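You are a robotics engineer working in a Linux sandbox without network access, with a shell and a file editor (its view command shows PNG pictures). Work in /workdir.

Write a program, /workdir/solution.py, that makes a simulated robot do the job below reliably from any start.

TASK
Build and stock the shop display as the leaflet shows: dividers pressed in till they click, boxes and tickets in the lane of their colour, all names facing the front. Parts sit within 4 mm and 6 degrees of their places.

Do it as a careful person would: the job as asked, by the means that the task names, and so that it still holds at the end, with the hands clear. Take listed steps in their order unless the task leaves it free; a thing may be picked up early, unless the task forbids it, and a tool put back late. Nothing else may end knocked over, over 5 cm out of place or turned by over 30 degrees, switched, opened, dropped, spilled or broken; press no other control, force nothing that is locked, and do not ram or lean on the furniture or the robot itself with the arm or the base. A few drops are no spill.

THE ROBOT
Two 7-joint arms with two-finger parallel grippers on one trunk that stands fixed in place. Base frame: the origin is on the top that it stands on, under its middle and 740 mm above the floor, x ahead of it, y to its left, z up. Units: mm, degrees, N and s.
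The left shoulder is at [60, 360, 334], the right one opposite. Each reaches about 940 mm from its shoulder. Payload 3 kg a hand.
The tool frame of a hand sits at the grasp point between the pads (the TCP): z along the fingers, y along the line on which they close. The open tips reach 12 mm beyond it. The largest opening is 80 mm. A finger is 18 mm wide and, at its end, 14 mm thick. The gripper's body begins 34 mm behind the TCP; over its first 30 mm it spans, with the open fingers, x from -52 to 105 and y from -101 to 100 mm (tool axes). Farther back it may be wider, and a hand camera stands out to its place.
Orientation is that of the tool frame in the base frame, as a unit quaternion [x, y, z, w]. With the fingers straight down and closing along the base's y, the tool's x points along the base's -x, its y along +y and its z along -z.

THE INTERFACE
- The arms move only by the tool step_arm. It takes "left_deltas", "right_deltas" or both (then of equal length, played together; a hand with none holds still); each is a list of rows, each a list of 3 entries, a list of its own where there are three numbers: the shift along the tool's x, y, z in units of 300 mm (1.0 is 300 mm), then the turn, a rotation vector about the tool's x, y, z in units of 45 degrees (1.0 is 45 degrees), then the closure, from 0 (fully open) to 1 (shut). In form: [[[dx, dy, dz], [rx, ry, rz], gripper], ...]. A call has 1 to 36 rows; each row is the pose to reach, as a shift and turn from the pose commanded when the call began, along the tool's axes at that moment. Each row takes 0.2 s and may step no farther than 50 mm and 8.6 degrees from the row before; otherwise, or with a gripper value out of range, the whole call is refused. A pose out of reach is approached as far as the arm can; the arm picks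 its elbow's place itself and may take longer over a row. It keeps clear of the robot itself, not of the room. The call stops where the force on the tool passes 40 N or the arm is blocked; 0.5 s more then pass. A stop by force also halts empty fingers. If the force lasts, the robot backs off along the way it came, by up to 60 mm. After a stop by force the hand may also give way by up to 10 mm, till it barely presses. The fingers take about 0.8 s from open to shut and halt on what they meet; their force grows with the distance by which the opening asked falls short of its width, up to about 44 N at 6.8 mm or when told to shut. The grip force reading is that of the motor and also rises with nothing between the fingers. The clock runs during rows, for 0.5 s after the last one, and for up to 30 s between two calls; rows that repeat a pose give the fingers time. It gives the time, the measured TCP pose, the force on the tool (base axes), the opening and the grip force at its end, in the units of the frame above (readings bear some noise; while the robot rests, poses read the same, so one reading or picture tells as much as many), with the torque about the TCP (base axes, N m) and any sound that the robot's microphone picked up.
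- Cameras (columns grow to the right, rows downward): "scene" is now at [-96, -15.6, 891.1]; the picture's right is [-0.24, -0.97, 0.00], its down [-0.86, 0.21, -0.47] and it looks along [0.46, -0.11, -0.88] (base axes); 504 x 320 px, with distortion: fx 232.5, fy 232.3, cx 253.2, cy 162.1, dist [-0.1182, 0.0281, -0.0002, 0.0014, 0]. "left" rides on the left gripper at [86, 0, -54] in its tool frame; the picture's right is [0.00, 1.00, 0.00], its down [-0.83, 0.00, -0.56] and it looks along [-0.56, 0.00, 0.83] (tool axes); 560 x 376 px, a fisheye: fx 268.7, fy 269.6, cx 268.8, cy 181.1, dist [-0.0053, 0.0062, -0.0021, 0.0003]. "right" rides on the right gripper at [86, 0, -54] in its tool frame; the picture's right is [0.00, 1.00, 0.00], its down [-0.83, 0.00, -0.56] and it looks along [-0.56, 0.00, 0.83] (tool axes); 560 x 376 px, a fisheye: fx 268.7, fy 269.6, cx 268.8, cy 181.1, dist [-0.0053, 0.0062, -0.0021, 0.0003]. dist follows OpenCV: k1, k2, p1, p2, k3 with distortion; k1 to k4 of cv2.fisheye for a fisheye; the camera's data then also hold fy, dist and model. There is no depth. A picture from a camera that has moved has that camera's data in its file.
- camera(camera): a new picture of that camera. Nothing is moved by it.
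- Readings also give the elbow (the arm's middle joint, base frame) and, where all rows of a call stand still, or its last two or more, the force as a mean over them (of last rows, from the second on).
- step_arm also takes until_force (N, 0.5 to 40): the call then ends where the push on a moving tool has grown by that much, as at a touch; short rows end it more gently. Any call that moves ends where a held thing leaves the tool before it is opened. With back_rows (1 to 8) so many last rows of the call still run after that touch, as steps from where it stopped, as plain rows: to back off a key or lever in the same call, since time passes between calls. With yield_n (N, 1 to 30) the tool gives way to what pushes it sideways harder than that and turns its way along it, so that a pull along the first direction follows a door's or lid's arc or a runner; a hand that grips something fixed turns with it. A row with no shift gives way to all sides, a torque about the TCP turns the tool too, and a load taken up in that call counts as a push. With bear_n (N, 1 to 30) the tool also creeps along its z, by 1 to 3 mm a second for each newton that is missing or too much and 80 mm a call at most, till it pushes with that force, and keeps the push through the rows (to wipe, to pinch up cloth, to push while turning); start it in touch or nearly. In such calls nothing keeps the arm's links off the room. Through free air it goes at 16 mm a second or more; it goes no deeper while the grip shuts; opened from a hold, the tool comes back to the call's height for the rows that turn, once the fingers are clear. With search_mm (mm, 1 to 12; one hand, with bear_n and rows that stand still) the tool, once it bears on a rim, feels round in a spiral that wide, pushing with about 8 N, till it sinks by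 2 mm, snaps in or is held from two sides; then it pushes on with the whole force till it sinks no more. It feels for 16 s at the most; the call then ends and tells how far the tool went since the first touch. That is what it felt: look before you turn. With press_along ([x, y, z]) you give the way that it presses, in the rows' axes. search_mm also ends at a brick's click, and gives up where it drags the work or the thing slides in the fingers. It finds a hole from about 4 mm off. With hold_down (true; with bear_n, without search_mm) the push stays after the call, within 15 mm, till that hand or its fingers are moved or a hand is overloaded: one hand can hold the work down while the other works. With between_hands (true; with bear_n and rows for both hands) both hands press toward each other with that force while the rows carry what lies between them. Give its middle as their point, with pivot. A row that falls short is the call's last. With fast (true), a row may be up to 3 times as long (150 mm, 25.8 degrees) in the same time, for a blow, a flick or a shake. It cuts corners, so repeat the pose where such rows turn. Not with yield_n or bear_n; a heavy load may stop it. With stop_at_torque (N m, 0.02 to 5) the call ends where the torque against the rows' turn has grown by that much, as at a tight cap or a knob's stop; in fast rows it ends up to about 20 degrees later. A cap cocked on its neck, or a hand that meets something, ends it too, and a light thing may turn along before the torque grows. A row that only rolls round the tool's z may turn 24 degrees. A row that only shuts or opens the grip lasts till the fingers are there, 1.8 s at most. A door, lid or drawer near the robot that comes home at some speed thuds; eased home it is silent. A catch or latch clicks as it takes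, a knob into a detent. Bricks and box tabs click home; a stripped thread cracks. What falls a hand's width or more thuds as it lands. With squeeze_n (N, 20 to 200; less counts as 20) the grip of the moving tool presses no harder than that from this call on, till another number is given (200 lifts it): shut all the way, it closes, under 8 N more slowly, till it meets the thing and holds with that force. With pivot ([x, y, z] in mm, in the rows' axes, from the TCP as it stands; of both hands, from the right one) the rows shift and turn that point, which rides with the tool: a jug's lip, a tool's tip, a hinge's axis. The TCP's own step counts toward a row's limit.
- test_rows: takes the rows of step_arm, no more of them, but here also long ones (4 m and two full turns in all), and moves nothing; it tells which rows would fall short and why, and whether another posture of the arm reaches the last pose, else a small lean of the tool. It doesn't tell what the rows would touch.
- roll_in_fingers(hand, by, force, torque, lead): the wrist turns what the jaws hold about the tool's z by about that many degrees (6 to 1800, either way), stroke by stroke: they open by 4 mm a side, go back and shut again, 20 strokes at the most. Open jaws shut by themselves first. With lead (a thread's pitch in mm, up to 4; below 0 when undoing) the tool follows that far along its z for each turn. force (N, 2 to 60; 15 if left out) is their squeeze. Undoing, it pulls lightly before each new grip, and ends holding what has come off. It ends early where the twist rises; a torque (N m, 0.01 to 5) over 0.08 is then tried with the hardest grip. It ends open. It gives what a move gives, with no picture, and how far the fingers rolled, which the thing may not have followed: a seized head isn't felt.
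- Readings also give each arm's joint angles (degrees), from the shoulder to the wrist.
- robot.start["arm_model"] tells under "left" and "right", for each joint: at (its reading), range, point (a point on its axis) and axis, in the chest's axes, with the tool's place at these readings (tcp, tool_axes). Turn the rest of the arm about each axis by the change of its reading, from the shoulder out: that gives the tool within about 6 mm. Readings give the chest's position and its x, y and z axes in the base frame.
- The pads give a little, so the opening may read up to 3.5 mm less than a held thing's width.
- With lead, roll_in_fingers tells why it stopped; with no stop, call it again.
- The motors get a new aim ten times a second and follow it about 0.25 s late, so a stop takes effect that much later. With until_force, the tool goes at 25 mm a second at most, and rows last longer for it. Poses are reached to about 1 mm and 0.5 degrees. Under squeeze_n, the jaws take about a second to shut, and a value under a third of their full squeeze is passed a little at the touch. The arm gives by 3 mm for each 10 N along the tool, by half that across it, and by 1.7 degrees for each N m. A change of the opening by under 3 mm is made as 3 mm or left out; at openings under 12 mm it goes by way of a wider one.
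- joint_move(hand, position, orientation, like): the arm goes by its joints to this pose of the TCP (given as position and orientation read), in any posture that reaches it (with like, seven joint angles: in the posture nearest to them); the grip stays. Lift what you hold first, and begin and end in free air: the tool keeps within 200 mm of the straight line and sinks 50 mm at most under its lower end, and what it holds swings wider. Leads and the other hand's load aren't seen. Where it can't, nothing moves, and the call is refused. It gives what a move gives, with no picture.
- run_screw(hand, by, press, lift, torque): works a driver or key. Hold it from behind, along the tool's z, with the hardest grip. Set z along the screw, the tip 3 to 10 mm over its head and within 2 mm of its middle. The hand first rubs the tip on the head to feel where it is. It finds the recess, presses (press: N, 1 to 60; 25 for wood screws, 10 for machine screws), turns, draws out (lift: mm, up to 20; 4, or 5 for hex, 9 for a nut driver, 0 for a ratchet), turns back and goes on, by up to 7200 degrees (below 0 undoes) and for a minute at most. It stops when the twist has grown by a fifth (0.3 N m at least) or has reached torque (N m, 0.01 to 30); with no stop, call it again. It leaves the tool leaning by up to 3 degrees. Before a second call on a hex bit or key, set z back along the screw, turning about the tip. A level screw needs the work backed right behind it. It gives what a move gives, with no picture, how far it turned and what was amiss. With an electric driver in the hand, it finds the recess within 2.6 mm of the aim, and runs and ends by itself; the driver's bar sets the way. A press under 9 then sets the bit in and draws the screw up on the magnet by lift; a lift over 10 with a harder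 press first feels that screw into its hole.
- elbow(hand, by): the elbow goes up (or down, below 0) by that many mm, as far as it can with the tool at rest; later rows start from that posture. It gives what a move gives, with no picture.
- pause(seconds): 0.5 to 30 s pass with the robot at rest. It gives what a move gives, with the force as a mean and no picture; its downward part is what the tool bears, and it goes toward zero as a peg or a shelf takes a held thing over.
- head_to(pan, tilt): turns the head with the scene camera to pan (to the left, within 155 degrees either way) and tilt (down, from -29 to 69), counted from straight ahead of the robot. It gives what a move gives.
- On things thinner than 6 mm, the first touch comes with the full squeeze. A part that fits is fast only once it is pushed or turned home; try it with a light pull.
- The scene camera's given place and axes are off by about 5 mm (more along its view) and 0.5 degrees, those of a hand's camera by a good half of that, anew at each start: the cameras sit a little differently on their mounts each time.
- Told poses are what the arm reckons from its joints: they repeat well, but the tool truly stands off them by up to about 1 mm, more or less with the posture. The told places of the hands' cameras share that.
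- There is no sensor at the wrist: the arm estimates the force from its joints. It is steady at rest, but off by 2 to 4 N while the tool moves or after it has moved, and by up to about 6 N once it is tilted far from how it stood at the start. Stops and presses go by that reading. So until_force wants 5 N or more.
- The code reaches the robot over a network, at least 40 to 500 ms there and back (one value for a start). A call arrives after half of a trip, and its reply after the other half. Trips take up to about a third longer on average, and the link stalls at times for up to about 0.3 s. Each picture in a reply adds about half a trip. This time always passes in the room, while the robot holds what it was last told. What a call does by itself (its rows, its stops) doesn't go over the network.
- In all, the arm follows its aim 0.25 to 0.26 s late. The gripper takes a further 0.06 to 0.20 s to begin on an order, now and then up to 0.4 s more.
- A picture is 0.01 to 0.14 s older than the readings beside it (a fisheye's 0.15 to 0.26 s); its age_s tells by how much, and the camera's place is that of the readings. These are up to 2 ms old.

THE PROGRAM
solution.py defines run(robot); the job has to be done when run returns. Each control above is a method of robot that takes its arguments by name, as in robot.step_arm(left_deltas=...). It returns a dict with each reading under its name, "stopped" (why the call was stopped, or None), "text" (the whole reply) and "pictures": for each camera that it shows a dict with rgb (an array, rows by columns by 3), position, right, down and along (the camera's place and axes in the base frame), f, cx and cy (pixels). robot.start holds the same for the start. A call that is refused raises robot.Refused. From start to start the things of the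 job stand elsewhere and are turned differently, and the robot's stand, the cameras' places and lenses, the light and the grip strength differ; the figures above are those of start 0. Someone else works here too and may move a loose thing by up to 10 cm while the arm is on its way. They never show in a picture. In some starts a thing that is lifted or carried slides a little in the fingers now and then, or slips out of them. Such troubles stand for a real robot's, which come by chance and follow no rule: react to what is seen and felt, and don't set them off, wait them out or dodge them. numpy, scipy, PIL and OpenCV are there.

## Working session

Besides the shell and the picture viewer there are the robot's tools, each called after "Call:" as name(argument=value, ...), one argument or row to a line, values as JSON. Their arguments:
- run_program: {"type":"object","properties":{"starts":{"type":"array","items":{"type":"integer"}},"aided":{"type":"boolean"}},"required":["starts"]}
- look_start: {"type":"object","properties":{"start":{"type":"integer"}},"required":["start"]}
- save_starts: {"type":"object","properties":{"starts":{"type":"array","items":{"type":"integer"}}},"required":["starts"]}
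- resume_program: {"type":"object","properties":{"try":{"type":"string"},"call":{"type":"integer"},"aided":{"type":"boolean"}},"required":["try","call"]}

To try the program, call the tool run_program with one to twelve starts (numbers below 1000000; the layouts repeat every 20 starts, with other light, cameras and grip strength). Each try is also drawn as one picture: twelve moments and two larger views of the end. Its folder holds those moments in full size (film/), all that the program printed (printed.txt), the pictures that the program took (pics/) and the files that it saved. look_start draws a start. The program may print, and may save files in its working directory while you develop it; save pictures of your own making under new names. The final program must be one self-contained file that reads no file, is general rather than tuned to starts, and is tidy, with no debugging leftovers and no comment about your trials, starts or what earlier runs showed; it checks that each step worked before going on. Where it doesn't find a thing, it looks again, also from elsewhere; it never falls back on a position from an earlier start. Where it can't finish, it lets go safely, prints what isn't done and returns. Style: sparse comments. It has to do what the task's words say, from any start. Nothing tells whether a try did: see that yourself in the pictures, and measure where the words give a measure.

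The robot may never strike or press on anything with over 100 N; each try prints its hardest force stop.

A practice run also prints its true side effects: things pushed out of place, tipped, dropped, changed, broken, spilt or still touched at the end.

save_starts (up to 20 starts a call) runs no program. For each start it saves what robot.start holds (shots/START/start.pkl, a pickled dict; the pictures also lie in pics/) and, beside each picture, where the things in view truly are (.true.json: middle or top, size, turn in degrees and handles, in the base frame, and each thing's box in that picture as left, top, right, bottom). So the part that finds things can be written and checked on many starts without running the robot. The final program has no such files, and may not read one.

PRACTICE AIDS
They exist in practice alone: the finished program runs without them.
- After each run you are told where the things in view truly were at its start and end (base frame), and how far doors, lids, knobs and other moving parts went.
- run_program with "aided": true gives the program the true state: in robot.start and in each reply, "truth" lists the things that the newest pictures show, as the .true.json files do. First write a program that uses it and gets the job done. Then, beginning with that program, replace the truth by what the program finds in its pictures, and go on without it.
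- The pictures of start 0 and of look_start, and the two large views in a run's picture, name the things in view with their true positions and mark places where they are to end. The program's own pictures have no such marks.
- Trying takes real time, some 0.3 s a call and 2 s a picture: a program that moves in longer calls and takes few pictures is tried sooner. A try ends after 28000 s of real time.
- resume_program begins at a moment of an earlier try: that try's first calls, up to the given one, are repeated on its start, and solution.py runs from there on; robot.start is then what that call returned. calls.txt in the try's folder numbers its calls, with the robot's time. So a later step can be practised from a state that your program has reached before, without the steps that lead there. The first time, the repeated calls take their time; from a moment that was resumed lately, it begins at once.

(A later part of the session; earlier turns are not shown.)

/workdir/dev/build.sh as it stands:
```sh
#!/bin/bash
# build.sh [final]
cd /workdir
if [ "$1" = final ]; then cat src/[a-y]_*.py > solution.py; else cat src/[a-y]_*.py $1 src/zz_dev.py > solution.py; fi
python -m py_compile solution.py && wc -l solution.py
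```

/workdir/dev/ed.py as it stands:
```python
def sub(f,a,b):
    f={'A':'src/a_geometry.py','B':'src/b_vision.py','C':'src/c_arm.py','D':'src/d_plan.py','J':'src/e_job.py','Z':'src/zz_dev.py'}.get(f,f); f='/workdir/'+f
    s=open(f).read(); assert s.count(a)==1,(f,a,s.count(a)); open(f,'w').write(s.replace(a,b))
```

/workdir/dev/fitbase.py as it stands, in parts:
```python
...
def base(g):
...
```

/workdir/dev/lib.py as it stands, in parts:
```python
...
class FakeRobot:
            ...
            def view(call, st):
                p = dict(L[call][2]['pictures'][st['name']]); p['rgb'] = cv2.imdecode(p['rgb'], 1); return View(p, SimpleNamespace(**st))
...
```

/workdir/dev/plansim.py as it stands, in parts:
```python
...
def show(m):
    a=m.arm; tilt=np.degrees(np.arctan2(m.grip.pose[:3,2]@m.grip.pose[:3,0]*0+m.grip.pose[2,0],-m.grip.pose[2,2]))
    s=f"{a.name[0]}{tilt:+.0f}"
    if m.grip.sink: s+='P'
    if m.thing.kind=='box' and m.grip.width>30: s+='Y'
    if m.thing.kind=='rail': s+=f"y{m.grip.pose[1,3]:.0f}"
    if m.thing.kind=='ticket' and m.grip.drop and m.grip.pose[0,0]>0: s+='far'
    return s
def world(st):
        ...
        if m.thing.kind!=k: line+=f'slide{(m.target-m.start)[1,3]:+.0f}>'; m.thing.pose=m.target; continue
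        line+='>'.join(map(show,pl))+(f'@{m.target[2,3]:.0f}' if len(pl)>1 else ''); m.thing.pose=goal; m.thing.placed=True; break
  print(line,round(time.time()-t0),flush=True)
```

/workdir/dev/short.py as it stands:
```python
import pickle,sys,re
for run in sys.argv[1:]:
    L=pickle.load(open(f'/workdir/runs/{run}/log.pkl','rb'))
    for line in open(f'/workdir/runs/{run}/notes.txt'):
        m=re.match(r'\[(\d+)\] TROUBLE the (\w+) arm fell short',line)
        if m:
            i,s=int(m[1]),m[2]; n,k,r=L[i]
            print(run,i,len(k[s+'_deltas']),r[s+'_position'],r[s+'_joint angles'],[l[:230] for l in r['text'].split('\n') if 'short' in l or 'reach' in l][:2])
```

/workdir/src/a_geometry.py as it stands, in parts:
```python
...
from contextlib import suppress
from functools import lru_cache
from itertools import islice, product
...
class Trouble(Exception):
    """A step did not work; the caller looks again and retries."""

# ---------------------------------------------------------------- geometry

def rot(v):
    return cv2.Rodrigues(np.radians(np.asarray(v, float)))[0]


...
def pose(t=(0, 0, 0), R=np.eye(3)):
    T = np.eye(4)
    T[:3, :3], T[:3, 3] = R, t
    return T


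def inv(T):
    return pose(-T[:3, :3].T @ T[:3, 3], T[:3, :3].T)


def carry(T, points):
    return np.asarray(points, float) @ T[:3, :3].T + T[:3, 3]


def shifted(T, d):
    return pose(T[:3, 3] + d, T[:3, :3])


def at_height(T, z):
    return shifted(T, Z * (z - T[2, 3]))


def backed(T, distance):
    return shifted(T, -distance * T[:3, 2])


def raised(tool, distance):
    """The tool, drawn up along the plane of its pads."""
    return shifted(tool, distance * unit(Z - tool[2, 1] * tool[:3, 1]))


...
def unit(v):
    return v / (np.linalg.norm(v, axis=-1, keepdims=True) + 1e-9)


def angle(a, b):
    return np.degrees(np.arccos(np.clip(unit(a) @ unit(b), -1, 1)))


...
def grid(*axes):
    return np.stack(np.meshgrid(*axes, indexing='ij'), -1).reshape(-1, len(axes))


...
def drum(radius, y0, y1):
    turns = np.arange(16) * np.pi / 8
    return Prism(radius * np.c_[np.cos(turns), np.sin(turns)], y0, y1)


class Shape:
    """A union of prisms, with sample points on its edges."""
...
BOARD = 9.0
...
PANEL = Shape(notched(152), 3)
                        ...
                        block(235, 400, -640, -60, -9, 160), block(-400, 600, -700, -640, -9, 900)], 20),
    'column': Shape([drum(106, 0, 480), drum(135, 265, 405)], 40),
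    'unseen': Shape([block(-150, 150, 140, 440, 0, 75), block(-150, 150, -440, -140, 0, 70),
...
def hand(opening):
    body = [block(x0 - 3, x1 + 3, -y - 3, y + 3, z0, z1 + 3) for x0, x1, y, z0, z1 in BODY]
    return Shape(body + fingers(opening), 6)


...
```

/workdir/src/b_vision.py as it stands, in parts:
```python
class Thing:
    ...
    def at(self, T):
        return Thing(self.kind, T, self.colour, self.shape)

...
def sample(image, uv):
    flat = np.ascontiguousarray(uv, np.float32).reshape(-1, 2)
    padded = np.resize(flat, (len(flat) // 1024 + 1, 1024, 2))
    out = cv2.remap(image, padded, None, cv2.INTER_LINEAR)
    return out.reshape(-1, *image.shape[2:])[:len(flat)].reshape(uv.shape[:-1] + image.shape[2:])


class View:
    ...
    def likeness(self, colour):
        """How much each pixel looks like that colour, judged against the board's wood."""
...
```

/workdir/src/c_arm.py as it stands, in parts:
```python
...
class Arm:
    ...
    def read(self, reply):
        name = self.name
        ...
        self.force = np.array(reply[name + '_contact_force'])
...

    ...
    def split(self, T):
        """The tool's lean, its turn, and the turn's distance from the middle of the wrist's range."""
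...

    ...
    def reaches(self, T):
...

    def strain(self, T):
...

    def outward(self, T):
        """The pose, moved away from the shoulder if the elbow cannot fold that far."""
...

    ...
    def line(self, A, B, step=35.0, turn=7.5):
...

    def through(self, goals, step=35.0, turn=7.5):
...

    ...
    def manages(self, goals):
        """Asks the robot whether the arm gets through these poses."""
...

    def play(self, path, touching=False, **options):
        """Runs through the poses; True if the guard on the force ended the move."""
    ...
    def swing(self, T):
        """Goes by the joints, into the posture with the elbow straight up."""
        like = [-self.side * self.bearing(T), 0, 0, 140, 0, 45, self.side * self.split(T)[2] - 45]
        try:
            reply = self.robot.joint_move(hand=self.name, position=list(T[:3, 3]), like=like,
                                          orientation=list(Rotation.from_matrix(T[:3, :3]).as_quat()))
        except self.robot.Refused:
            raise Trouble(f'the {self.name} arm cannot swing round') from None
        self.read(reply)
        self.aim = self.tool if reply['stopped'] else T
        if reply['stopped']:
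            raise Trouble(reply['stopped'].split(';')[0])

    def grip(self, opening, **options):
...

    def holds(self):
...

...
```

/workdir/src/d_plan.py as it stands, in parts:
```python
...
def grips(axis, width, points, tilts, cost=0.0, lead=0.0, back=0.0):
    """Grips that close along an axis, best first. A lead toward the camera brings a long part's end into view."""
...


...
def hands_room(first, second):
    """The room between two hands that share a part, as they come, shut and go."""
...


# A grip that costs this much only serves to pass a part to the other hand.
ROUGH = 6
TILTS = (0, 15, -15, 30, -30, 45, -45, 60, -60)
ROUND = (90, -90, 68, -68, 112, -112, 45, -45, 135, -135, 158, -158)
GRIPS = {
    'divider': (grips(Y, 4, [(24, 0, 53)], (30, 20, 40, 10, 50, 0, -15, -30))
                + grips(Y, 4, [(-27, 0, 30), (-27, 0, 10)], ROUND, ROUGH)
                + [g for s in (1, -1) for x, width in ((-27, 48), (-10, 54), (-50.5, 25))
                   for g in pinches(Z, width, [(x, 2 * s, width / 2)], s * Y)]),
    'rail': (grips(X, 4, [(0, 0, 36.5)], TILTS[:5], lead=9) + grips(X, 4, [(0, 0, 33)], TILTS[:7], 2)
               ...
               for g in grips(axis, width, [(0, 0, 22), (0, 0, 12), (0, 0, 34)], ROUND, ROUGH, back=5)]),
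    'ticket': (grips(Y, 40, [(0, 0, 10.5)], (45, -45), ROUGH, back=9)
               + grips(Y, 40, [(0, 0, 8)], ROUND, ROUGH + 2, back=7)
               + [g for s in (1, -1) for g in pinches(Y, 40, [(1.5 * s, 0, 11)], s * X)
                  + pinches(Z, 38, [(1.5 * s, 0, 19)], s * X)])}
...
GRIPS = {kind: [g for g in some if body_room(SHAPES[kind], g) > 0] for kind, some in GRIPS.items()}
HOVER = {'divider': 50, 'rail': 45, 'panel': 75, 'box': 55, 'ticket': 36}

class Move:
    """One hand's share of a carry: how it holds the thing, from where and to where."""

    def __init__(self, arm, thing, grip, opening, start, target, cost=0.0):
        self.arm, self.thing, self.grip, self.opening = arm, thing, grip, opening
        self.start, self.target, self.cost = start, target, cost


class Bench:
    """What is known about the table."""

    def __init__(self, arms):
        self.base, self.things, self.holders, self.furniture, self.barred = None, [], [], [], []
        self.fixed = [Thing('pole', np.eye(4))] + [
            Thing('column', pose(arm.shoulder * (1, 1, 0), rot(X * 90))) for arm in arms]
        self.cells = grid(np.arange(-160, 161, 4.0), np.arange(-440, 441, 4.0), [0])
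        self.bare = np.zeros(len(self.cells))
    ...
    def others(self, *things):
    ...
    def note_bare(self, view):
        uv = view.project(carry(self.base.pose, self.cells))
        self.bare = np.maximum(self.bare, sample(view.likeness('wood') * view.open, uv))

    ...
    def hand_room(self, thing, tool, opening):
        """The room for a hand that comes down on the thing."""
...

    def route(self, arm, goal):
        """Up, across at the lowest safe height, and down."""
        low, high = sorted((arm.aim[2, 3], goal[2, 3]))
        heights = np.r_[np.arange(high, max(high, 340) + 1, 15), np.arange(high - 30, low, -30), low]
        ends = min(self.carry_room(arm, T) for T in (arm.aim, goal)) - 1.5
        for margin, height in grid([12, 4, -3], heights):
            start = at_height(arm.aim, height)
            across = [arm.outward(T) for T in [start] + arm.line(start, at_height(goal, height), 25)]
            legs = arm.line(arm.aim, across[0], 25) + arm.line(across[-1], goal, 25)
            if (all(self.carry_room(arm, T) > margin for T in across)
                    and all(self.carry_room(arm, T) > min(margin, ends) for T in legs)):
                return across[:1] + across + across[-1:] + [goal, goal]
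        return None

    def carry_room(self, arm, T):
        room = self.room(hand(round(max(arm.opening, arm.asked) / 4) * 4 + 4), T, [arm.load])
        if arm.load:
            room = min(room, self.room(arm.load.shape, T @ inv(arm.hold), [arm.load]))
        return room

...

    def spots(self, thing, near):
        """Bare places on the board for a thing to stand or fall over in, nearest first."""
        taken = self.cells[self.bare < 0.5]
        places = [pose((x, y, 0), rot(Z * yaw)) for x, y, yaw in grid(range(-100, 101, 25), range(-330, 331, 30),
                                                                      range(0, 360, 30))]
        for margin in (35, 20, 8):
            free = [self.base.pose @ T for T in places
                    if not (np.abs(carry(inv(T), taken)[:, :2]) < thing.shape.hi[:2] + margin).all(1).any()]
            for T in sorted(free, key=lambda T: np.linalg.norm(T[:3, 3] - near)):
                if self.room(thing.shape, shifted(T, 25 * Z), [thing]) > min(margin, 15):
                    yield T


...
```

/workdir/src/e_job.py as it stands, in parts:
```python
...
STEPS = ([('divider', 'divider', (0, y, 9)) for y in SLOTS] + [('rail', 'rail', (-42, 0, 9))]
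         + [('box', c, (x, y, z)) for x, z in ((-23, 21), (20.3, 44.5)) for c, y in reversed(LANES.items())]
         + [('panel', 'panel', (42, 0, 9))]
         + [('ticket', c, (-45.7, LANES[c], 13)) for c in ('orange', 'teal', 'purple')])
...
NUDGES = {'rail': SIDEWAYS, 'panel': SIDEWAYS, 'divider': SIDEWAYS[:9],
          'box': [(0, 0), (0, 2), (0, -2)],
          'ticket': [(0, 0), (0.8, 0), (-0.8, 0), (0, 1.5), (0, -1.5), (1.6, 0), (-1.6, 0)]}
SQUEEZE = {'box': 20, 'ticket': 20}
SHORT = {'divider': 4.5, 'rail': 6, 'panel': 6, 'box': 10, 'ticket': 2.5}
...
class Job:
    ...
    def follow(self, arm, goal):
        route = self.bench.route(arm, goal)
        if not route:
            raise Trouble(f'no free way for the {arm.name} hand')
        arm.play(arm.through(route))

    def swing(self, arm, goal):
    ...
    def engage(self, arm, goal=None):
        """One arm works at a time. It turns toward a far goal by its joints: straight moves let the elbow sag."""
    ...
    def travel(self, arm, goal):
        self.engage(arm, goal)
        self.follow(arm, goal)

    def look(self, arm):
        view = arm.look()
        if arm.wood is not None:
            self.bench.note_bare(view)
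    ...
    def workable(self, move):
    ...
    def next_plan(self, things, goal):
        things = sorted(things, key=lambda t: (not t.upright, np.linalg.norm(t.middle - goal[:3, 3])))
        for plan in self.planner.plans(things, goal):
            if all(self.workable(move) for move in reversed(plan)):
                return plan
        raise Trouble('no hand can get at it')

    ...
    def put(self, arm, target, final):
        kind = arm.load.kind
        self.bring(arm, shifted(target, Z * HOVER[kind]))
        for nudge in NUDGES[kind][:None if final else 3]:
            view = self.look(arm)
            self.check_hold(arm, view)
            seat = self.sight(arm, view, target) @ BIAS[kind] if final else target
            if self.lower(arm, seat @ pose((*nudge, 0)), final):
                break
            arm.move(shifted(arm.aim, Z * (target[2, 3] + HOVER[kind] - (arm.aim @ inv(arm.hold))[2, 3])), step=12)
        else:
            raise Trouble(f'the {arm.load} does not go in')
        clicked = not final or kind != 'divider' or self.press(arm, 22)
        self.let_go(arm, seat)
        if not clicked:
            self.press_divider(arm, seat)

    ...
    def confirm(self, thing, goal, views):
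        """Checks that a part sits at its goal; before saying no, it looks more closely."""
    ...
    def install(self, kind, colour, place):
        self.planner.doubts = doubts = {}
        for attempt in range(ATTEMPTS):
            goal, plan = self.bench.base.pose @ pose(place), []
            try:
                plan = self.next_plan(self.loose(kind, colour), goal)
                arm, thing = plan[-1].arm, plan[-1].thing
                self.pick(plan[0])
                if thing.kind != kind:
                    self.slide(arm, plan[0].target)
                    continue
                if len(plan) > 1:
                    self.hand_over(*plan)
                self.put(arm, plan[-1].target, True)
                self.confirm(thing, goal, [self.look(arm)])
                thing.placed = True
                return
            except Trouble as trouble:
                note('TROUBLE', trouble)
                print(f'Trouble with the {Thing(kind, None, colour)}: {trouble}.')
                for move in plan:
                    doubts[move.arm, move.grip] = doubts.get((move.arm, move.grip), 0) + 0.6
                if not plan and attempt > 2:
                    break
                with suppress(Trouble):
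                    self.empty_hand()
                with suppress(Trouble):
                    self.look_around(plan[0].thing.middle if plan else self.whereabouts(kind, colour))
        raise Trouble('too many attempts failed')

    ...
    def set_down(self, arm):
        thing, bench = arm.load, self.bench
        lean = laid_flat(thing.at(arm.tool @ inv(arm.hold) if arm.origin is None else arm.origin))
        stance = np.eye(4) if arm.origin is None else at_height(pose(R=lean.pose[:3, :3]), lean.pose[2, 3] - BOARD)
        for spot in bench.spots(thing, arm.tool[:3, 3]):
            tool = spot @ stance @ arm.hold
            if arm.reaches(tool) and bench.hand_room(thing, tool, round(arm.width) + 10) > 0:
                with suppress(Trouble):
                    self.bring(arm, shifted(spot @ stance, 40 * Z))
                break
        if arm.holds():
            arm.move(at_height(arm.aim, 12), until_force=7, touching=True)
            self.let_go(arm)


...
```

```bash
cd /workdir && for r in 020_start0 020_start1 024_start24 024_start29; do echo == $r; awk '/STEP 13/,0' runs/$r/notes.txt | grep -E "pick|lower|hold|TROUBLE|STEP" | cut -c1-210 | head -34; done
```

```text
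== 020_start0
== 020_start1
== 024_start24
[305] STEP 13 ('ticket', 'teal')
[312] pick teal ticket right [ 0.  0. 34.] [  -1.   -0. -180.] moved [ 1.12 -0.22 -0.17] [-0.02  0.41 -0.05] 0.66 62 <err [0.4 0.2 0.9] yaw 0 tilt 0>
[319] hold teal ticket [-0.51  0.71 -1.17] [0.31 0.88 0.01] 0.93 63 <err [ 0.3 -0.4 -0.6] yaw 0 tilt 1> <err [0.1 0.2 0.6] yaw 0 tilt 1>
[321] lower ticket True 0.6 [-0.3 -1.6  1.2] 
[324] TROUBLE the right arm fell short
[327] TROUBLE the right arm fell short
[330] TROUBLE the right arm fell short
[331] STEP 14 ('ticket', 'purple')
[334] TROUBLE no free way for the right hand
[343] pick purple ticket right [ 0.  0. 34.] [ -24.   -0. -178.] moved [ 1.54  0.01 -0.2 ] [-0.01  0.76  0.31] 0.66 62 <err [0.8 0.  0.7] yaw 1 tilt 0>
[349] hold purple ticket [-2.1  -0.35 -0.93] [-0.15  3.25 -0.01] 0.93 66 <err [-0.1 -0.5 -0. ] yaw 0 tilt 2> <err [ 0.9 -0.2  0.9] yaw 0 tilt 2>
[351] lower ticket True 1.7 [ 2.1  2.6 -1.4] 
[357] pick purple ticket right [-4.4   0.   43.64] [  0. -14.   0.] moved [ 0.64  0.03 -0.33] [ 0.02 -0.48  0.35] 0.93 62 <err [-0.7 -0.7 -0.3] yaw 1 tilt 0>
[364] hold purple ticket [-0.94 -0.41  1.68] [-0.19  1.21 -0.02] 0.88 73 <err [-1.  -0.   1.1] yaw 1 tilt 1> <err [-0.4  0.4 -0.6] yaw 1 tilt 1>
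[368] lower ticket False 0.1 [-1.4  0.   2. ] 
== 024_start29
[344] STEP 13 ('ticket', 'teal')
[362] pick teal ticket right [ 0.  0. 34.] [  2.   1. 180.] moved [-0.68 -1.61  0.27] [ 0.07 -1.08  0.36] 0.9 62 <err [-1.5 -0.6 -0.6] yaw 0 tilt 0>
[368] hold teal ticket [-0.19 -0.03  1.29] [0.05 0.29 0.07] 0.82 60 <err [-1.6 -0.   0.2] yaw 0 tilt 0> <err [-1.5  0.  -1.1] yaw 0 tilt 0>
[370] lower ticket True 11.3 [-3.1 -1.4  1.8] 
[371] lower ticket True 11.1 [-1.  -1.3  2.1] 
[373] hold teal ticket [-0.73 -0.08  1.63] [-0.04  1.29 -0.01] 0.83 59 <err [-1.3 -0.8  0.8] yaw 0 tilt 0> <err [-1.  -0.7 -0.9] yaw 0 tilt 0>
[375] lower ticket True 12.6 [-2.3 -1.   2.1] 
[376] lower ticket True 12.6 [-1.7 -0.3  1.4] 
[378] hold teal ticket [ 0.24 -0.18  0.36] [-0.03 -0.49  0.06] 0.83 59 <err [-1.8 -0.5  1.2] yaw 0 tilt 1> <err [-1.9 -0.3  0.9] yaw 0 tilt 1>
[380] lower ticket True 12.6 [-2.4 -0.5 -0.6] 
[381] lower ticket True 12.6 [-2.8 -1.2 -0.4] 
[383] hold teal ticket [ 0.32 -0.19  0.01] [ 0.01 -0.64  0.1 ] 0.83 59 <err [-1.5 -0.7 -0. ] yaw 0 tilt 1> <err [-1.7 -0.5 -0. ] yaw 0 tilt 1>
[385] lower ticket True 12.6 [-2.5 -1.8  1.9] 
[386] lower ticket True 12.6 [-1.3 -2.   1.8] 
[388] hold teal ticket [ 0.11 -0.34  0.3 ] [-0.05 -0.34  0.09] 0.83 59 <err [-1.5  0.1  1.3] yaw 0 tilt 1> <err [-1.5  0.4  1. ] yaw 0 tilt 1>
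[390] lower ticket True 12.7 [-1.1 -0.7  1.7] 
[391] lower ticket True 12.7 [-0.7 -1.   1.7] 
[393] hold teal ticket [ 0.29 -0.02  0.15] [ 0.06 -0.49  0.07] 0.83 59 <err [-1.2 -0.5  0.9] yaw 0 tilt 1> <err [-1.3 -0.4  0.8] yaw 0 tilt 1>
[395] TROUBLE stopped in row 2 (right hand): the held thing left the tool
[410] TROUBLE no hand can get at it
[411] TROUBLE no hand can get at it
[412] STEP 14 ('ticket', 'purple')
[426] TROUBLE no hand can get at it
[442] TROUBLE no hand can get at it
[457] TROUBLE no hand can get at it
```

```bash
cd /workdir && python - <<'E'
import sys; sys.path.insert(0,'dev')
from ed import sub
s=open('src/d_plan.py').read()
i=s.index("    def spots(self")
s=s[:i]+'''    def spots(self, thing, near, margin):
        """Bare places on the board for a thing to stand in, nearest first."""
        taken = self.cells[self.bare < 0.5]
        places = [pose((x, y, 0), rot(Z * yaw))
                  for x, y, yaw in grid(range(-100, 101, 25), range(-330, 331, 30), range(0, 360, 30))]
        for T in sorted(places, key=lambda T: np.linalg.norm(carry(self.base.pose, T[:3, 3]) - near)):
            if not (np.abs(carry(inv(T), taken)[:, :2]) < thing.shape.hi[:2] + margin).all(1).any():
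                T = self.base.pose @ T
                if all(self.room(thing.shape, shifted(T, Z * z), [thing]) > 8 for z in (10, 45, 80, 115)):
                    yield T

    def stands(self, thing):
        """Where the thing can stand upright to be taken anew, nearest first."""
        if thing.kind in ('box', 'rail'):
            return self.spots(thing, thing.middle, 12)
        free = [h.pose for h in self.holders if h.kind == thing.kind + ' holder'
                and all(np.linalg.norm((t.pose - h.pose)[:3, 3]) > 15 for t in self.others(thing))]
        return [T @ pose(R=rot(Z * yaw)) for T in sorted(free, key=lambda T: np.linalg.norm(T[:3, 3] - thing.middle))
                for yaw in (0, 180)]


class Planner:
    """A plan is a list of moves. Between two of them the thing changes hands, or stands somewhere for a new grip."""

    def __init__(self, bench, arms):
        self.bench, self.arms = bench, arms
        self.doubts = {}

    def effort(self, arm, grip, T):
        return grip.cost / 2 + self.doubts.get((arm, grip), 0) + arm.strain(T @ grip.pose)

    def takes(self, arm, thing, grip, start):
        """The move with which the arm can take the thing from the start, if it can."""
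        tool = start @ grip.pose
        if abs(tool[2, 1]) < 0.75 and arm.reaches(tool) and arm.reaches(arm.outward(raised(tool, 50))):
            room, opening = max((min(self.bench.hand_room(thing, tool, grip.width + 2 * gap), gap - 2),
                                 grip.width + 2 * gap) for gap in (10, 5))
            if room > 1.5:
                cost = self.effort(arm, grip, start) - 0.5 * room + 3 * abs(tool[2, 1])
                return Move(arm, thing, grip, opening, cost, start=start)
        return None

    def leaves(self, arm, thing, grip, goal, final):
        """The move with which the arm can leave the thing at the goal, if it can."""
        target = shifted(goal, Z * grip.drop * final)
        tool = target @ grip.pose
        fitting = grip.cost < ROUGH if final else not grip.sink
        if fitting and arm.reaches(tool) and arm.reaches(raised(tool, HOVER[thing.kind])):
            room = self.bench.hand_room(thing, tool, grip.width + 10)
            if room > (0.8 if final else 3):
                cost = self.effort(arm, grip, goal) - 0.4 * min(room, 5)
                return Move(arm, thing, grip, grip.width + 16, cost, target=target, final=final)
        return None

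    def beginnings(self, thing):
        moves = (self.takes(arm, thing, grip, thing.pose) for arm in self.arms for grip in GRIPS[thing.kind])
        return list(filter(None, moves))

    def endings(self, thing, goal, final):
        moves = (self.leaves(arm, thing, grip, goal, final) for arm in self.arms for grip in GRIPS[thing.kind])
        return list(filter(None, moves))

    def direct(self, beginnings, goal, final):
        """Plans in which one hand carries the thing to the goal, best first."""
        pairs = ((a, self.leaves(a.arm, a.thing, a.grip, goal, final)) for a in beginnings)
        moves = [replace(a, target=b.target, final=final, cost=a.cost + b.cost) for a, b in pairs if b]
        return ([move] for move in sorted(moves, key=lambda move: move.cost))

    def passing(self, beginnings, goal, final):
        """Plans in which one hand takes the thing and gives it to the other, best first."""
        endings = self.endings(beginnings[0].thing, goal, final) if beginnings else []
        pairs = [(a, b) for a, b in product(beginnings, endings)
                 if a.arm is not b.arm and 55 < angle(a.grip.pose[:3, 2], b.grip.pose[:3, 2]) < 125]
        for a, b in sorted(pairs, key=lambda pair: pair[0].cost + pair[1].cost):
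            if hands_room(a.grip, b.grip) > 3.5:
                for T in islice(self.meetings(a.thing, {a.arm: a.grip, b.arm: b.grip}), 2):
                    yield [replace(a, target=T, handed=True), replace(b, start=T)]

    def meetings(self, thing, holds):
        """Poses in the air in which both hands can hold the thing, each leaning to its own side."""
        left, right = (holds[arm].pose for arm in self.arms)
        up, across = -unit(left[:3, 2] + right[:3, 2]), unit(right[:3, 2] - left[:3, 2])
        turned = pose(R=np.array([np.cross(across, up), across, up])) @ pose(-(left + right)[:3, 3] / 2)
        middle = self.bench.base.middle[1]
        sides = sorted((190, 0, -190), key=lambda y: abs(middle + y - thing.middle[1]))
        for z, y, yaw in grid([130, 180, 230, 280], sides, [0, 30, -30]):
            T = pose((390, middle + y, z), rot(Z * yaw)) @ turned
            tools = [(arm, backed(T @ grip.pose, back)) for arm, grip in holds.items() for back in (0, 70)]
            if (all(arm.reaches(tool) and abs(arm.split(tool)[2]) < 125 for arm, tool in tools)
                    and all(self.bench.room(hand(64), tool, [thing]) > 20 for _, tool in tools)
                    and self.bench.room(thing.shape, T, [thing]) > 20):
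                yield T

    def routes(self, thing, goal, way, stop):
        """Plans that bring the thing that way to the goal or, with a stop, to a stand from which it goes direct."""
        beginnings = self.beginnings(thing)
        if not stop:
            yield from way(beginnings, goal, True)
            return
        endings = self.endings(thing, goal, True)
        for stand in islice(self.bench.stands(thing), 60 if beginnings else 0):
            onward = list(filter(None, (self.takes(end.arm, thing, end.grip, stand) for end in endings)))
            for first in islice(way(beginnings, stand, False), 2) if onward else []:
                yield from (first + last for last in islice(self.direct(onward, goal, True), 2))

    def by_sliding(self, thing, *route):
        """Slides of the panel along its holder that make room for such a route, best first."""
        moves = []
        for panel in [t for t in self.bench.things if t.kind == 'panel' and not t.placed and t is not thing]:
            start, beginnings = panel.pose, self.beginnings(panel)
            holder = next((h.pose for h in self.bench.holders if h.kind == 'panel holder'), start)
            for shift in (0, 50, -50, 75, -75, 100, -100, 115, 130):
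                target = shifted(start, holder[:3, 1] * (shift - (start - holder)[:3, 3] @ holder[:3, 1]))
                if np.linalg.norm(target - start) < 20 or self.bench.room(PANEL, shifted(target, Z * 20), [panel]) < 3:
                    continue
                panel.pose = target
                after = next(self.routes(thing, *route), None)
                panel.pose = start
                for move, in islice(self.direct(beginnings, target, False), 2 if after else 0):
                    moves.append(replace(move, cost=sum(m.cost for m in after) + abs(shift) / 200))
        return ([move] for move in sorted(moves, key=lambda move: move.cost))

    def plans(self, things, goal):
        """Ways to bring one of the things to the goal, the simplest first."""
        for way, stop in product((self.direct, self.passing), (False, True)):
            for thing in things:
                yield from islice(self.routes(thing, goal, way, stop), 16)
            if things[0].kind in ('rail', 'divider'):
                yield from self.by_sliding(things[0], goal, way, stop)
'''
i=s.index("class Move:"); j=s.index("class Bench:")
s=s[:i]+'''@dataclass(eq=False)
class Move:
    """One hand's share of a carry: how it holds the thing, from where and to where."""
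    arm: Arm
    thing: Thing
    grip: Grip
    opening: float
    cost: float
    start: np.ndarray = None
    target: np.ndarray = None
    final: bool = False
    handed: bool = False


'''+s[j:]
s=s.replace("""    'ticket': (grips(Y, 40, [(0, 0, 10.5)], (45, -45), ROUGH, back=9)
               + grips(Y, 40, [(0, 0, 8)], ROUND, ROUGH + 2, back=7)
""","""    'ticket': (grips(Y, 40, [(0, 0, 34)], TILTS + (52, -52), ROUGH)
               + grips(Y, 40, [(0, 0, 8)], ROUND, ROUGH + 2, back=7)
""")
s=s.replace("""        self.bare = np.maximum(self.bare, sample(view.likeness('wood') * view.open, uv))""","""        self.bare = np.maximum(self.bare, sample(cv2.erode(view.likeness('wood') * view.open, None), uv))""")
s=s.replace("# A grip that costs this much only serves to pass a part to the other hand.","# A grip that costs this much only serves to bring a part to where it can be taken better.")
open('src/d_plan.py','w').write(s)
sub('A',"from functools","from dataclasses import dataclass, replace\nfrom functools")
sub('J',"""            if all(self.workable(move) for move in reversed(plan)):
                return plan
""","""            if all(self.workable(move) for move in reversed(plan)):
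                return plan[:1 + plan[0].handed]
""")
sub('J',"""                self.put(arm, plan[-1].target, True)
                self.confirm(thing, goal, [self.look(arm)])
                thing.placed = True
                return
""","""                self.put(arm, plan[-1].target, plan[-1].final)
                if plan[-1].final:
                    self.confirm(thing, goal, [self.look(arm)])
                    thing.placed = True
                    return
""")
sub('J',"for nudge in NUDGES[kind][:None if final else 3]:","for nudge in NUDGES[kind] if final else STAND_NUDGES[kind]:")
sub('J',"""SQUEEZE = {""","""STAND_NUDGES = {'ticket': [(x, 0) for x in (0, 1.2, -1.2, 2.4, -2.4)], 'divider': [(0, 0), (0, 1.5), (0, -1.5)],
                'panel': [(0, 0), (1.5, 0), (-1.5, 0)], 'box': [(0, 0)], 'rail': [(0, 0)]}
SQUEEZE = {""")
sub('J',"for spot in bench.spots(thing, arm.tool[:3, 3]):","for spot in (spot for margin in (35, 12) for spot in bench.spots(thing, arm.tool[:3, 3], margin)):")
sub('dev/plansim.py',"""m.thing.pose=goal; m.thing.placed=True; break""","""m.thing.pose=goal; m.thing.placed=True; break""")
E
dev/build.sh; (python dev/plansim.py 0 1 3 4 5 6 7 & python dev/plansim.py 8 11 16 17 18 10 15; wait)
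```

```text
1680 solution.py
0: d:r+20 d:r+30 d:r+30 d:r-30 r:slide-100>r+0y-9 b:l+0 b:l+15 b:l+0 b:l+0 b:l+0 b:r-15 p:r+0 t:r-14 t:r-15>r-14@9 t:r-30>l-20@9 11
8: d:r+20 d:r+20 d:r+20 d:r+20 r:slide+130>r+0y-9 b:l+0 b:l+15 b:r+0 b:l+0Y b:l+0 b:l+0>l+0@9 p:r+0 t:r-14 t:r+0>r-14@9 t:r+0>r-14@9 15
1: d:r+20 d:r+30 d:r+30 d:r-30 r:slide+100>r-30y9>r+15y-9@9 b:l+15 b:r+0 b:l+0 b:l+0 b:l+0 b:r+0 p:r+0 t:r+0>r-14@9 t:NONE t:NONE 34
11: d:r+20 d:r+20 d:r+20 d:r+20 r:slide+100>r+30y-75>r+0y-9@9 b:r+0 b:r+0 b:r+0 b:r+0 b:l+0 b:l+0 p:r+0 t:l-14 t:r-14 t:r-14>l-20@9 36
3: d:r+30 d:r-30 d:r-30 d:r+30 r:l+0y54>l+0y9@9 b:r+0 b:r+0 b:l+0 b:l+0Y b:l+0 b:r+0 p:r+0 t:r-14 t:r-14 t:r-15>l-14@9 13
16: d:r+20 d:r+20 d:r+20 d:r+20 r:slide+130>r+0y-9 b:l+0 b:l+0 b:l+0 b:l+0Y b:l+0 b:r+0 p:r+0 t:r-14 t:r+0>r-14@9 t:r+0>r-14@9 12
17: d:r+20 d:r+20 d:r+20 d:r+20 r:slide+115>r+0y-9 b:l+0 b:l+15 b:l+0 b:l+0Y b:l+0 b:r+0 p:r+0 t:r-14 t:r+0>r-14@9 t:r+0>r-14@9 13
4: d:r+20 d:r+20 d:r+20 d:r+20 r:slide+130>r-30y-9>r+0y-9@9 b:l+0 b:l+15 b:l+0 b:l+0Y b:l+0 b:r+0 p:r+0 t:r-14 t:r+0>r-14@9 t:r+0>r-14@9 26
18: d:r+20 d:r+30 d:r+30 d:r+30 r:slide+130>r-30y9>r+15y-9@9 b:l+0 b:l+15 b:l+0 b:l+0Y b:r+0 b:r-15 p:r+0 t:r-14 t:r-15>r-14@9 t:r-30>l-20@9 31
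5: d:r+20 d:r+30 d:r-30 d:r-30 r:slide-100>r+30y0>r+0y-9@9 b:l+0 b:l+15 b:l+0 b:l+0 b:l+0 b:r-15 p:r+0 t:r-14 t:r-15>r-14@9 t:r-30>l-20@9 24
6: d:r+20 d:r+20 d:r+20 d:r+20 r:slide+130>r+0y-9 b:r+0 b:l+0 b:l+0 b:l+0Y b:l+0 b:r+0 p:r+0 t:l-14 t:r-14 t:r+0>l-30@9 14
10: d:r+20 d:r+30 d:r+30 d:r-30 r:slide+130>r+0y-9 b:r+0 b:r+0 b:l+0 b:l+0Y b:l+15Y>r+0@9 b:r+0 p:r+0 t:r+0>r-14@9 t:NONE t:NONE 17
15: d:r+20 d:r+20 d:r+20 d:r+20 r:slide+130>r+0y-9 b:r+0 b:r+0 b:l+0 b:l+0>r+0Y@9 b:l+0 b:l+0Y>r+0@9 p:r+0 t:l-14 t:r-14 t:r-14>l-20@9 18
7: d:r-30 d:r-30 d:r+30 d:r+20 r:slide-100>r+30y0>r+15y-9@9 b:l+0 b:r+0 b:r+0 b:r+0 b:l+0 b:r+0 p:r+0 t:l-14 t:r-14 t:r+0>l-14@9 28
```

```bash
cd /workdir && python dev/short.py 024_start24 024_start23 024_start31 024_start36 024_start29| cut -c1-330 | head -14; grep -h "TEST" runs/024_*/notes.txt | cut -c1-170 | sed 's/^\[[0-9]*\] //' | sort | uniq -c | sort -rn | head -12
```

```text
024_start24 324 36 [251.7, 269.9, 249.7] [49.0, 26.1, 27.8, 98.3, -13.7, 59.0, 81.6] ['right hand out of reach, approached as far as the arm can: row 5 (row 5: the arm would meet the other arm; short by 7.0 mm and 0.0 degrees)']
024_start24 327 35 [251.8, 270.0, 249.3] [49.1, 26.1, 27.7, 98.3, -13.8, 59.1, 81.6] ['right hand out of reach, approached as far as the arm can: row 1 (row 1: the arm would meet the other arm; short by 25.0 mm and 0.0 degrees)']
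024_start24 330 35 [251.8, 270.0, 249.3] [49.1, 26.1, 27.7, 98.3, -13.8, 59.1, 81.6] ['right hand out of reach, approached as far as the arm can: row 1 (row 1: the arm would meet the other arm; short by 25.0 mm and 0.0 degrees)']
024_start23 317 2 [248.7, -90.2, 104.3] [-92.5, 5.4, 141.6, 166.6, -73.5, 17.8, 119.3] ['right hand out of reach, approached as far as the arm can: row 1 (row 1: joint 7 at its end (1 is at the shoulder); short by 23.0 mm and 0.0 degrees)']
024_start31 190 6 [282.4, -317.8, 107.1] [63.4, -28.3, -63.7, 172.9, -43.9, 48.6, 13.8] []
      4 TEST right hand would fall short: row 6, 7, 8, 9, 10, 11, 12, 13 (row 6: the arm would meet the other arm; short by 6.0 mm and 0.0 degr
      2 TEST right hand would fall short: row 7, 8, 9, 10, 11, 12, 13, 14 (row 7: the arm would meet the other arm; short by 123.0 mm and 0.0 d
      2 TEST right hand would fall short: row 5, 6, 7, 8, 9, 10, 11, 12, 13 (row 5: the arm would meet the other arm; short by 96.0 mm and 0.0 
      2 TEST right hand would fall short: row 12, 13, 14, 15 (row 12: the arm would meet the robot's body; short by 13.0 mm and 29.0 degrees; a
      2 TEST left hand would fall short: row 7 (row 7: the arm would meet the robot's body; short by 36.0 mm and 0.0 degrees; another posture o
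      1 TEST right hand would fall short: row 6 (row 6: the arm would meet the other arm; short by 109.0 mm and 0.0 degrees; another posture of
      1 TEST right hand would fall short: row 11, 12, 13, 14 (row 11: the arm would meet the robot's body; short by 4.0 mm and 10.0 degrees; an
      1 TEST right hand would fall short: row 10, 11, 12, 13 (row 10: the arm would meet the robot's body; short by 15.0 mm and 33.0 degrees; a
      1 TEST right hand would fall short: row 1, 2, 3, 4, 5 (row 1: the arm would meet the other arm; short by 16.0 mm and 35.0 degrees; anothe
```

```bash
cd /workdir && python - <<'E'
import sys; sys.path.insert(0,'dev')
from ed import sub
sub('A',"Shape([drum(106, 0, 480), drum(135, 265, 405)], 40)","Shape([drum(106, 0, 480)], 40)")
s=open('src/d_plan.py').read()
i=s.index("    def route(self"); j=s.index("    def carry_room")
s=s[:i]+'''    def paths(self, arm, goal):
        """Ways up, across at the lowest safe height, and down; or across below the higher end."""
        low, high = sorted((arm.aim[2, 3], goal[2, 3]))
        ends = min(self.carry_room(arm, T) for T in (arm.aim, goal)) - 1.5
        for margin, heights in product((12, 4, -3), (np.arange(high, max(high, 340) + 1, 15),
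                                                     np.arange(low, high - 20, 20))):
            for height in heights:
                start = at_height(arm.aim, height)
                across = [arm.outward(T) for T in [start] + arm.line(start, at_height(goal, height), 25)]
                legs = arm.line(arm.aim, across[0], 25) + arm.line(across[-1], goal, 25)
                if (all(self.carry_room(arm, T) > margin for T in across)
                        and all(self.carry_room(arm, T) > min(margin, ends) for T in legs)):
                    yield across[:1] + across + across[-1:] + [goal, goal]
                    break

'''+s[j:]
open('src/d_plan.py','w').write(s)
sub('J',"""        route = self.bench.route(arm, goal)
        if not route:
            raise Trouble(f'no free way for the {arm.name} hand')
        arm.play(arm.through(route))
""","""        for path in self.bench.paths(arm, goal):
            if arm.manages(path[:-4:3] + path[-3:-1]):
                return arm.play(arm.through(path))
        raise Blocked(f'no free way for the {arm.name} hand')
""")
sub('J',"""                self.engage(arm, goal)
                route = self.bench.route(arm, goal)
                if route and arm.manages([route[0], *route[-4::3]]):
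                    arm.play(arm.through(route))
                    views.append(self.look(arm))
""","""                with suppress(Blocked):
                    self.travel(arm, goal)
                    views.append(self.look(arm))
""")
sub('A',"""# ---------------------------------------------------------------- geometry""","""class Blocked(Trouble):
    \"\"\"A move was not begun.\"\"\"


# ---------------------------------------------------------------- geometry""")
sub('C',"raise Trouble(f'the {self.name} arm cannot swing round') from None","raise Blocked(f'the {self.name} arm cannot swing round') from None")
E
dev/build.sh; (python dev/plansim.py 0 1 3 4 5 6 7 & python dev/plansim.py 8 11 16  15; wait) | sed 's/d:.*r:/r:/'
```

```text
1683 solution.py
0: r:slide-100>r+0y-9 b:l+0 b:l+15 b:l+0 b:l+0 b:l+0 b:r+0 p:r+0 t:r-14 t:r+0>r-14@9 t:r-30>l-20@9 12
8: r:slide+130>r+0y-9 b:l+0 b:l+15 b:r+0 b:l+0Y b:l+0 b:l+0>l+0@9 p:r+0 t:r-14 t:r+0>r-14@9 t:r+0>r-14@9 17
1: r:slide+100>r-30y9>r+15y-9@9 b:l+15 b:r+0 b:l+0 b:l+0 b:l+0 b:r+0 p:r+0 t:r-14 t:r-15>r-14@9 t:NONE 29
11: r:slide+100>r+30y-75>r+0y-9@9 b:r+0 b:r+0 b:r+0 b:r+0 b:l+0 b:l+0 p:r+0 t:l-14 t:r-14 t:r-14>l-20@9 33
3: r:l+0y54>l+0y9@9 b:r+0 b:r+0 b:l+0 b:l+0Y b:l+0 b:r+0 p:r+0 t:r-14 t:r-14 t:r+0>l-14@9 12
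16: r:slide+130>r+0y-9 b:l+0 b:l+0 b:l+0 b:l+0Y b:l+0 b:r+0 p:r+0 t:r-14 t:r-14 t:r+0>r-14@9 11
15: r:slide+130>r+0y-9 b:r+0 b:r+0 b:l+0 b:l+0>r+0Y@9 b:l+0 b:l+0Y>r+0@9 p:r+0 t:l-14 t:r-14 t:r-14>l-20@9 15
4: r:slide+130>r-30y-9>r+0y-9@9 b:l+0 b:l+15 b:l+0 b:l+0Y b:l+0 b:r+0 p:r+0 t:r-14 t:r+0>r-14@9 t:r+0>r-14@9 24
5: r:slide-100>r+30y0>r+0y-9@9 b:l+0 b:l+15 b:l+0 b:l+0 b:l+0 b:r+0 p:r+0 t:r-14 t:r+0>r-14@9 t:r-30>l-20@9 20
6: r:slide+130>r+0y-9 b:r+0 b:l+0 b:l+0 b:l+0Y b:l+0 b:r+0 p:r+0 t:l-14 t:r-14 t:r-14>l-30@9 11
7: r:slide-100>r+30y0>r+15y-9@9 b:l+0 b:r+0 b:r+0 b:r+0 b:l+0 b:r+0 p:r+0 t:l-14 t:r-14 t:r+0>l-30@9 24
```

```bash
cd /workdir && python - <<'E'
import sys; sys.path.insert(0,'dev')
from ed import sub
s=open('src/d_plan.py').read()
i=s.index("    def routes(self"); j=s.index("    def by_sliding")
s=s[:i]+'''    def routes(self, thing, start, goal, way, stops):
        """Plans that begin in that way and stand the thing down so many times before the goal."""
        beginnings = self.beginnings(thing, start, stops > 0 or way != self.direct)
        if not stops:
            yield from way(beginnings, goal, True)
            return
        for stand in islice(self.bench.stands(thing), 60 if beginnings else 0):
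            firsts = list(islice(way(beginnings, stand, False), 2))
            for rest in islice(self.routes(thing, stand, goal, self.direct, stops - 1), 2 if firsts else 0):
                yield from (first + rest for first in firsts)

'''+s[j:]
open('src/d_plan.py','w').write(s)
sub('D',"""    def beginnings(self, thing):
        moves = (self.takes(arm, thing, grip, thing.pose) for arm in self.arms for grip in GRIPS[thing.kind])
""","""    def beginnings(self, thing, start, rough):
        moves = (self.takes(arm, thing, grip, start) for arm in self.arms for grip in GRIPS[thing.kind]
                 if rough or grip.cost < ROUGH)
""")
sub('D',"self.beginnings(panel)","self.beginnings(panel, panel.pose, False)")
sub('D',"next(self.routes(thing, *route), None)","next(self.routes(thing, thing.pose, *route), None)")
sub('D',"""        for way, stop in product((self.direct, self.passing), (False, True)):
            for thing in things:
                yield from islice(self.routes(thing, goal, way, stop), 16)
            if things[0].kind in ('rail', 'divider'):
                yield from self.by_sliding(things[0], goal, way, stop)
""","""        kind = things[0].kind
        for way, stops in product((self.direct, self.passing), range(3 if kind == 'ticket' else 2)):
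            for thing in things:
                yield from islice(self.routes(thing, thing.pose, goal, way, stops), 16)
            if kind in ('rail', 'divider'):
                yield from self.by_sliding(things[0], goal, way, stops)
""")
sub('dev/plansim.py',"(f'@{m.target[2,3]:.0f}' if len(pl)>1 else '')","(f'@{m.target[2,3]:.0f}' if m.handed else '')")
E
cat > /tmp/p.py <<'E'
import sys; sys.path.insert(0,'/workdir/dev')
from plansim import *
rng=np.random.default_rng(int(sys.argv[1]))
for trial in range(int(sys.argv[2])):
    st=int(rng.choice([0,1,6,7,8,15,16,19])); job=world(st); b=job.bench; P=job.planner
    n=int(rng.choice([0,1,2,3,4,4,5,6,7,8,9,10,12,13,14]))
    for k,c,p in STEPS[:n]:
        g=b.base.pose@pose(p); t=min([t for t in b.things if (t.kind,t.colour)==(k,c) and not t.placed],key=lambda t:np.linalg.norm(t.middle-g[:3,3])); t.pose=g; t.placed=True
    k,c,p=STEPS[n]; goal=b.base.pose@pose(p); t=min([t for t in b.things if (t.kind,t.colour)==(k,c) and not t.placed],key=lambda t:np.linalg.norm(t.middle-goal[:3,3]))
    m=t.middle
    for _ in range(200):
        S={'box':[Y*90,-Y*90,X*90,-X*90,X*180],'ticket':[Y*90,-Y*90],'divider':[X*90,-X*90],'rail':[Y*90,Y*-109.3]}[k]; s=S[rng.integers(len(S))]
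        R=rot(Z*rng.uniform(0,360))@rot(s); T=pose(np.r_[m[:2]+rng.normal(size=2)*45,0],R)@pose(-t.shape.middle)
        T=shifted(T,Z*(BOARD-t.at(T).heights[0]))
        if b.room(t.shape,shifted(T,Z*2),[t])>2.5: break
    t.pose=T; t0=time.time(); pl=next(P.plans([t],goal),None)
    print(st,k,s,(t.middle-b.base.pose[:3,3]).round(),len(P.beginnings(t,t.pose,True)),'>'.join(show(m)+(f'@{m.target[2,3]:.0f}' if m.handed else '') for m in pl) if pl else 'NONE',round(time.time()-t0),flush=True)
E
dev/build.sh; (python dev/plansim.py 1 | sed 's/d:.*r:/r:/'; python /tmp/p.py 1 14) & python /tmp/p.py 2 18; wait
```

```text
1684 solution.py
16 divider [-90.  -0.  -0.] [-144. -431.    2.] 0 NONE 1
7 divider [-90.  -0.  -0.] [ -17. -120.    2.] 0 NONE 1
1: r:slide+100>r-30y9>r+15y-9 b:l+15 b:r+0 b:l+0 b:l+0 b:l+0 b:r+0 p:r+0 t:r-14 t:r-15>r-14 t:NONE 27
7 box [180.   0.   0.] [-39. 281.  36.] 14 r-135@169>l+15 3
15 box [ 0. 90.  0.] [107. 154.  13.] 0 NONE 1
0 box [-90.  -0.  -0.] [ 12. 172.  23.] 0 NONE 2
1 box [-90.  -0.  -0.] [ 59. 149.  23.] 2 NONE 34
1 divider [-90.  -0.  -0.] [ -87. -407.    2.] 0 NONE 1
7 box [180.   0.   0.] [-15. 158.  36.] 24 r-135@169>l+15 4
1 box [90.  0.  0.] [-137.  170.   23.] 3 r+60 0
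6 box [180.   0.   0.] [ 90. 115.  36.] 31 r-135@168>l+15 4
1 box [180.   0.   0.] [ 81. 174.  36.] 31 l-135@168>r+15 3
15 rail [  -0.  -109.3   -0. ] [  47. -311.    4.] 0 r+0 8
6 ticket [ -0. -90.  -0.] [-52. 239.   2.] 6 r+0P@253>l-14 1
8 box [90.  0.  0.] [ 52. 323.  23.] 6 l-45>l+0 1
0 rail [  -0.  -109.3   -0. ] [  39. -210.    4.] 0 r+0 3
1 box [ -0. -90.  -0.] [112. 132.  13.] 0 NONE 1
16 rail [  -0.  -109.3   -0. ] [   7. -217.    4.] 1 r+180Py68@223>l+15y9 6
16 divider [90.  0.  0.] [  20. -378.    2.] 0 r+0 2
15 rail [  -0.  -109.3   -0. ] [  19. -257.    4.] 0 r+0 8
8 ticket [ 0. 90.  0.] [-38. 283.   2.] 4 NONE 3
6 divider [-90.  -0.  -0.] [-171. -114.    2.] 0 NONE 1
8 box [-90.  -0.  -0.] [ 71. 297.  23.] 13 l-68@190>r+15 2
15 ticket [ -0. -90.  -0.] [-145.   79.    2.] 7 r+0P@203>l-14 2
6 box [ 0. 90.  0.] [ 18. 225.  13.] 2 l-90Y@152>r+0Y>l+0 4
19 box [90.  0.  0.] [ 86. 368.  23.] 32 l-90@98>r+0 2
6 rail [ 0. 90.  0.] [  27. -243.    6.] 0 r+0 7
6 box [ -0. -90.  -0.] [110. 379.  13.] 15 l+90Y@149>r-15Y>l+0 3
15 box [180.   0.   0.] [ 23. 211.  36.] 34 l-135Y@179>r+45 4
1 box [-90.  -0.  -0.] [114. 347.  23.] 2 NONE 19
1 box [180.   0.   0.] [ 30. 169.  36.] 10 l+158@236>r+45 3
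7 box [90.  0.  0.] [ 51. 176.  23.] 16 l-68@140>r-15 4
1 divider [-90.  -0.  -0.] [ -24. -413.    2.] 0 NONE 1
```

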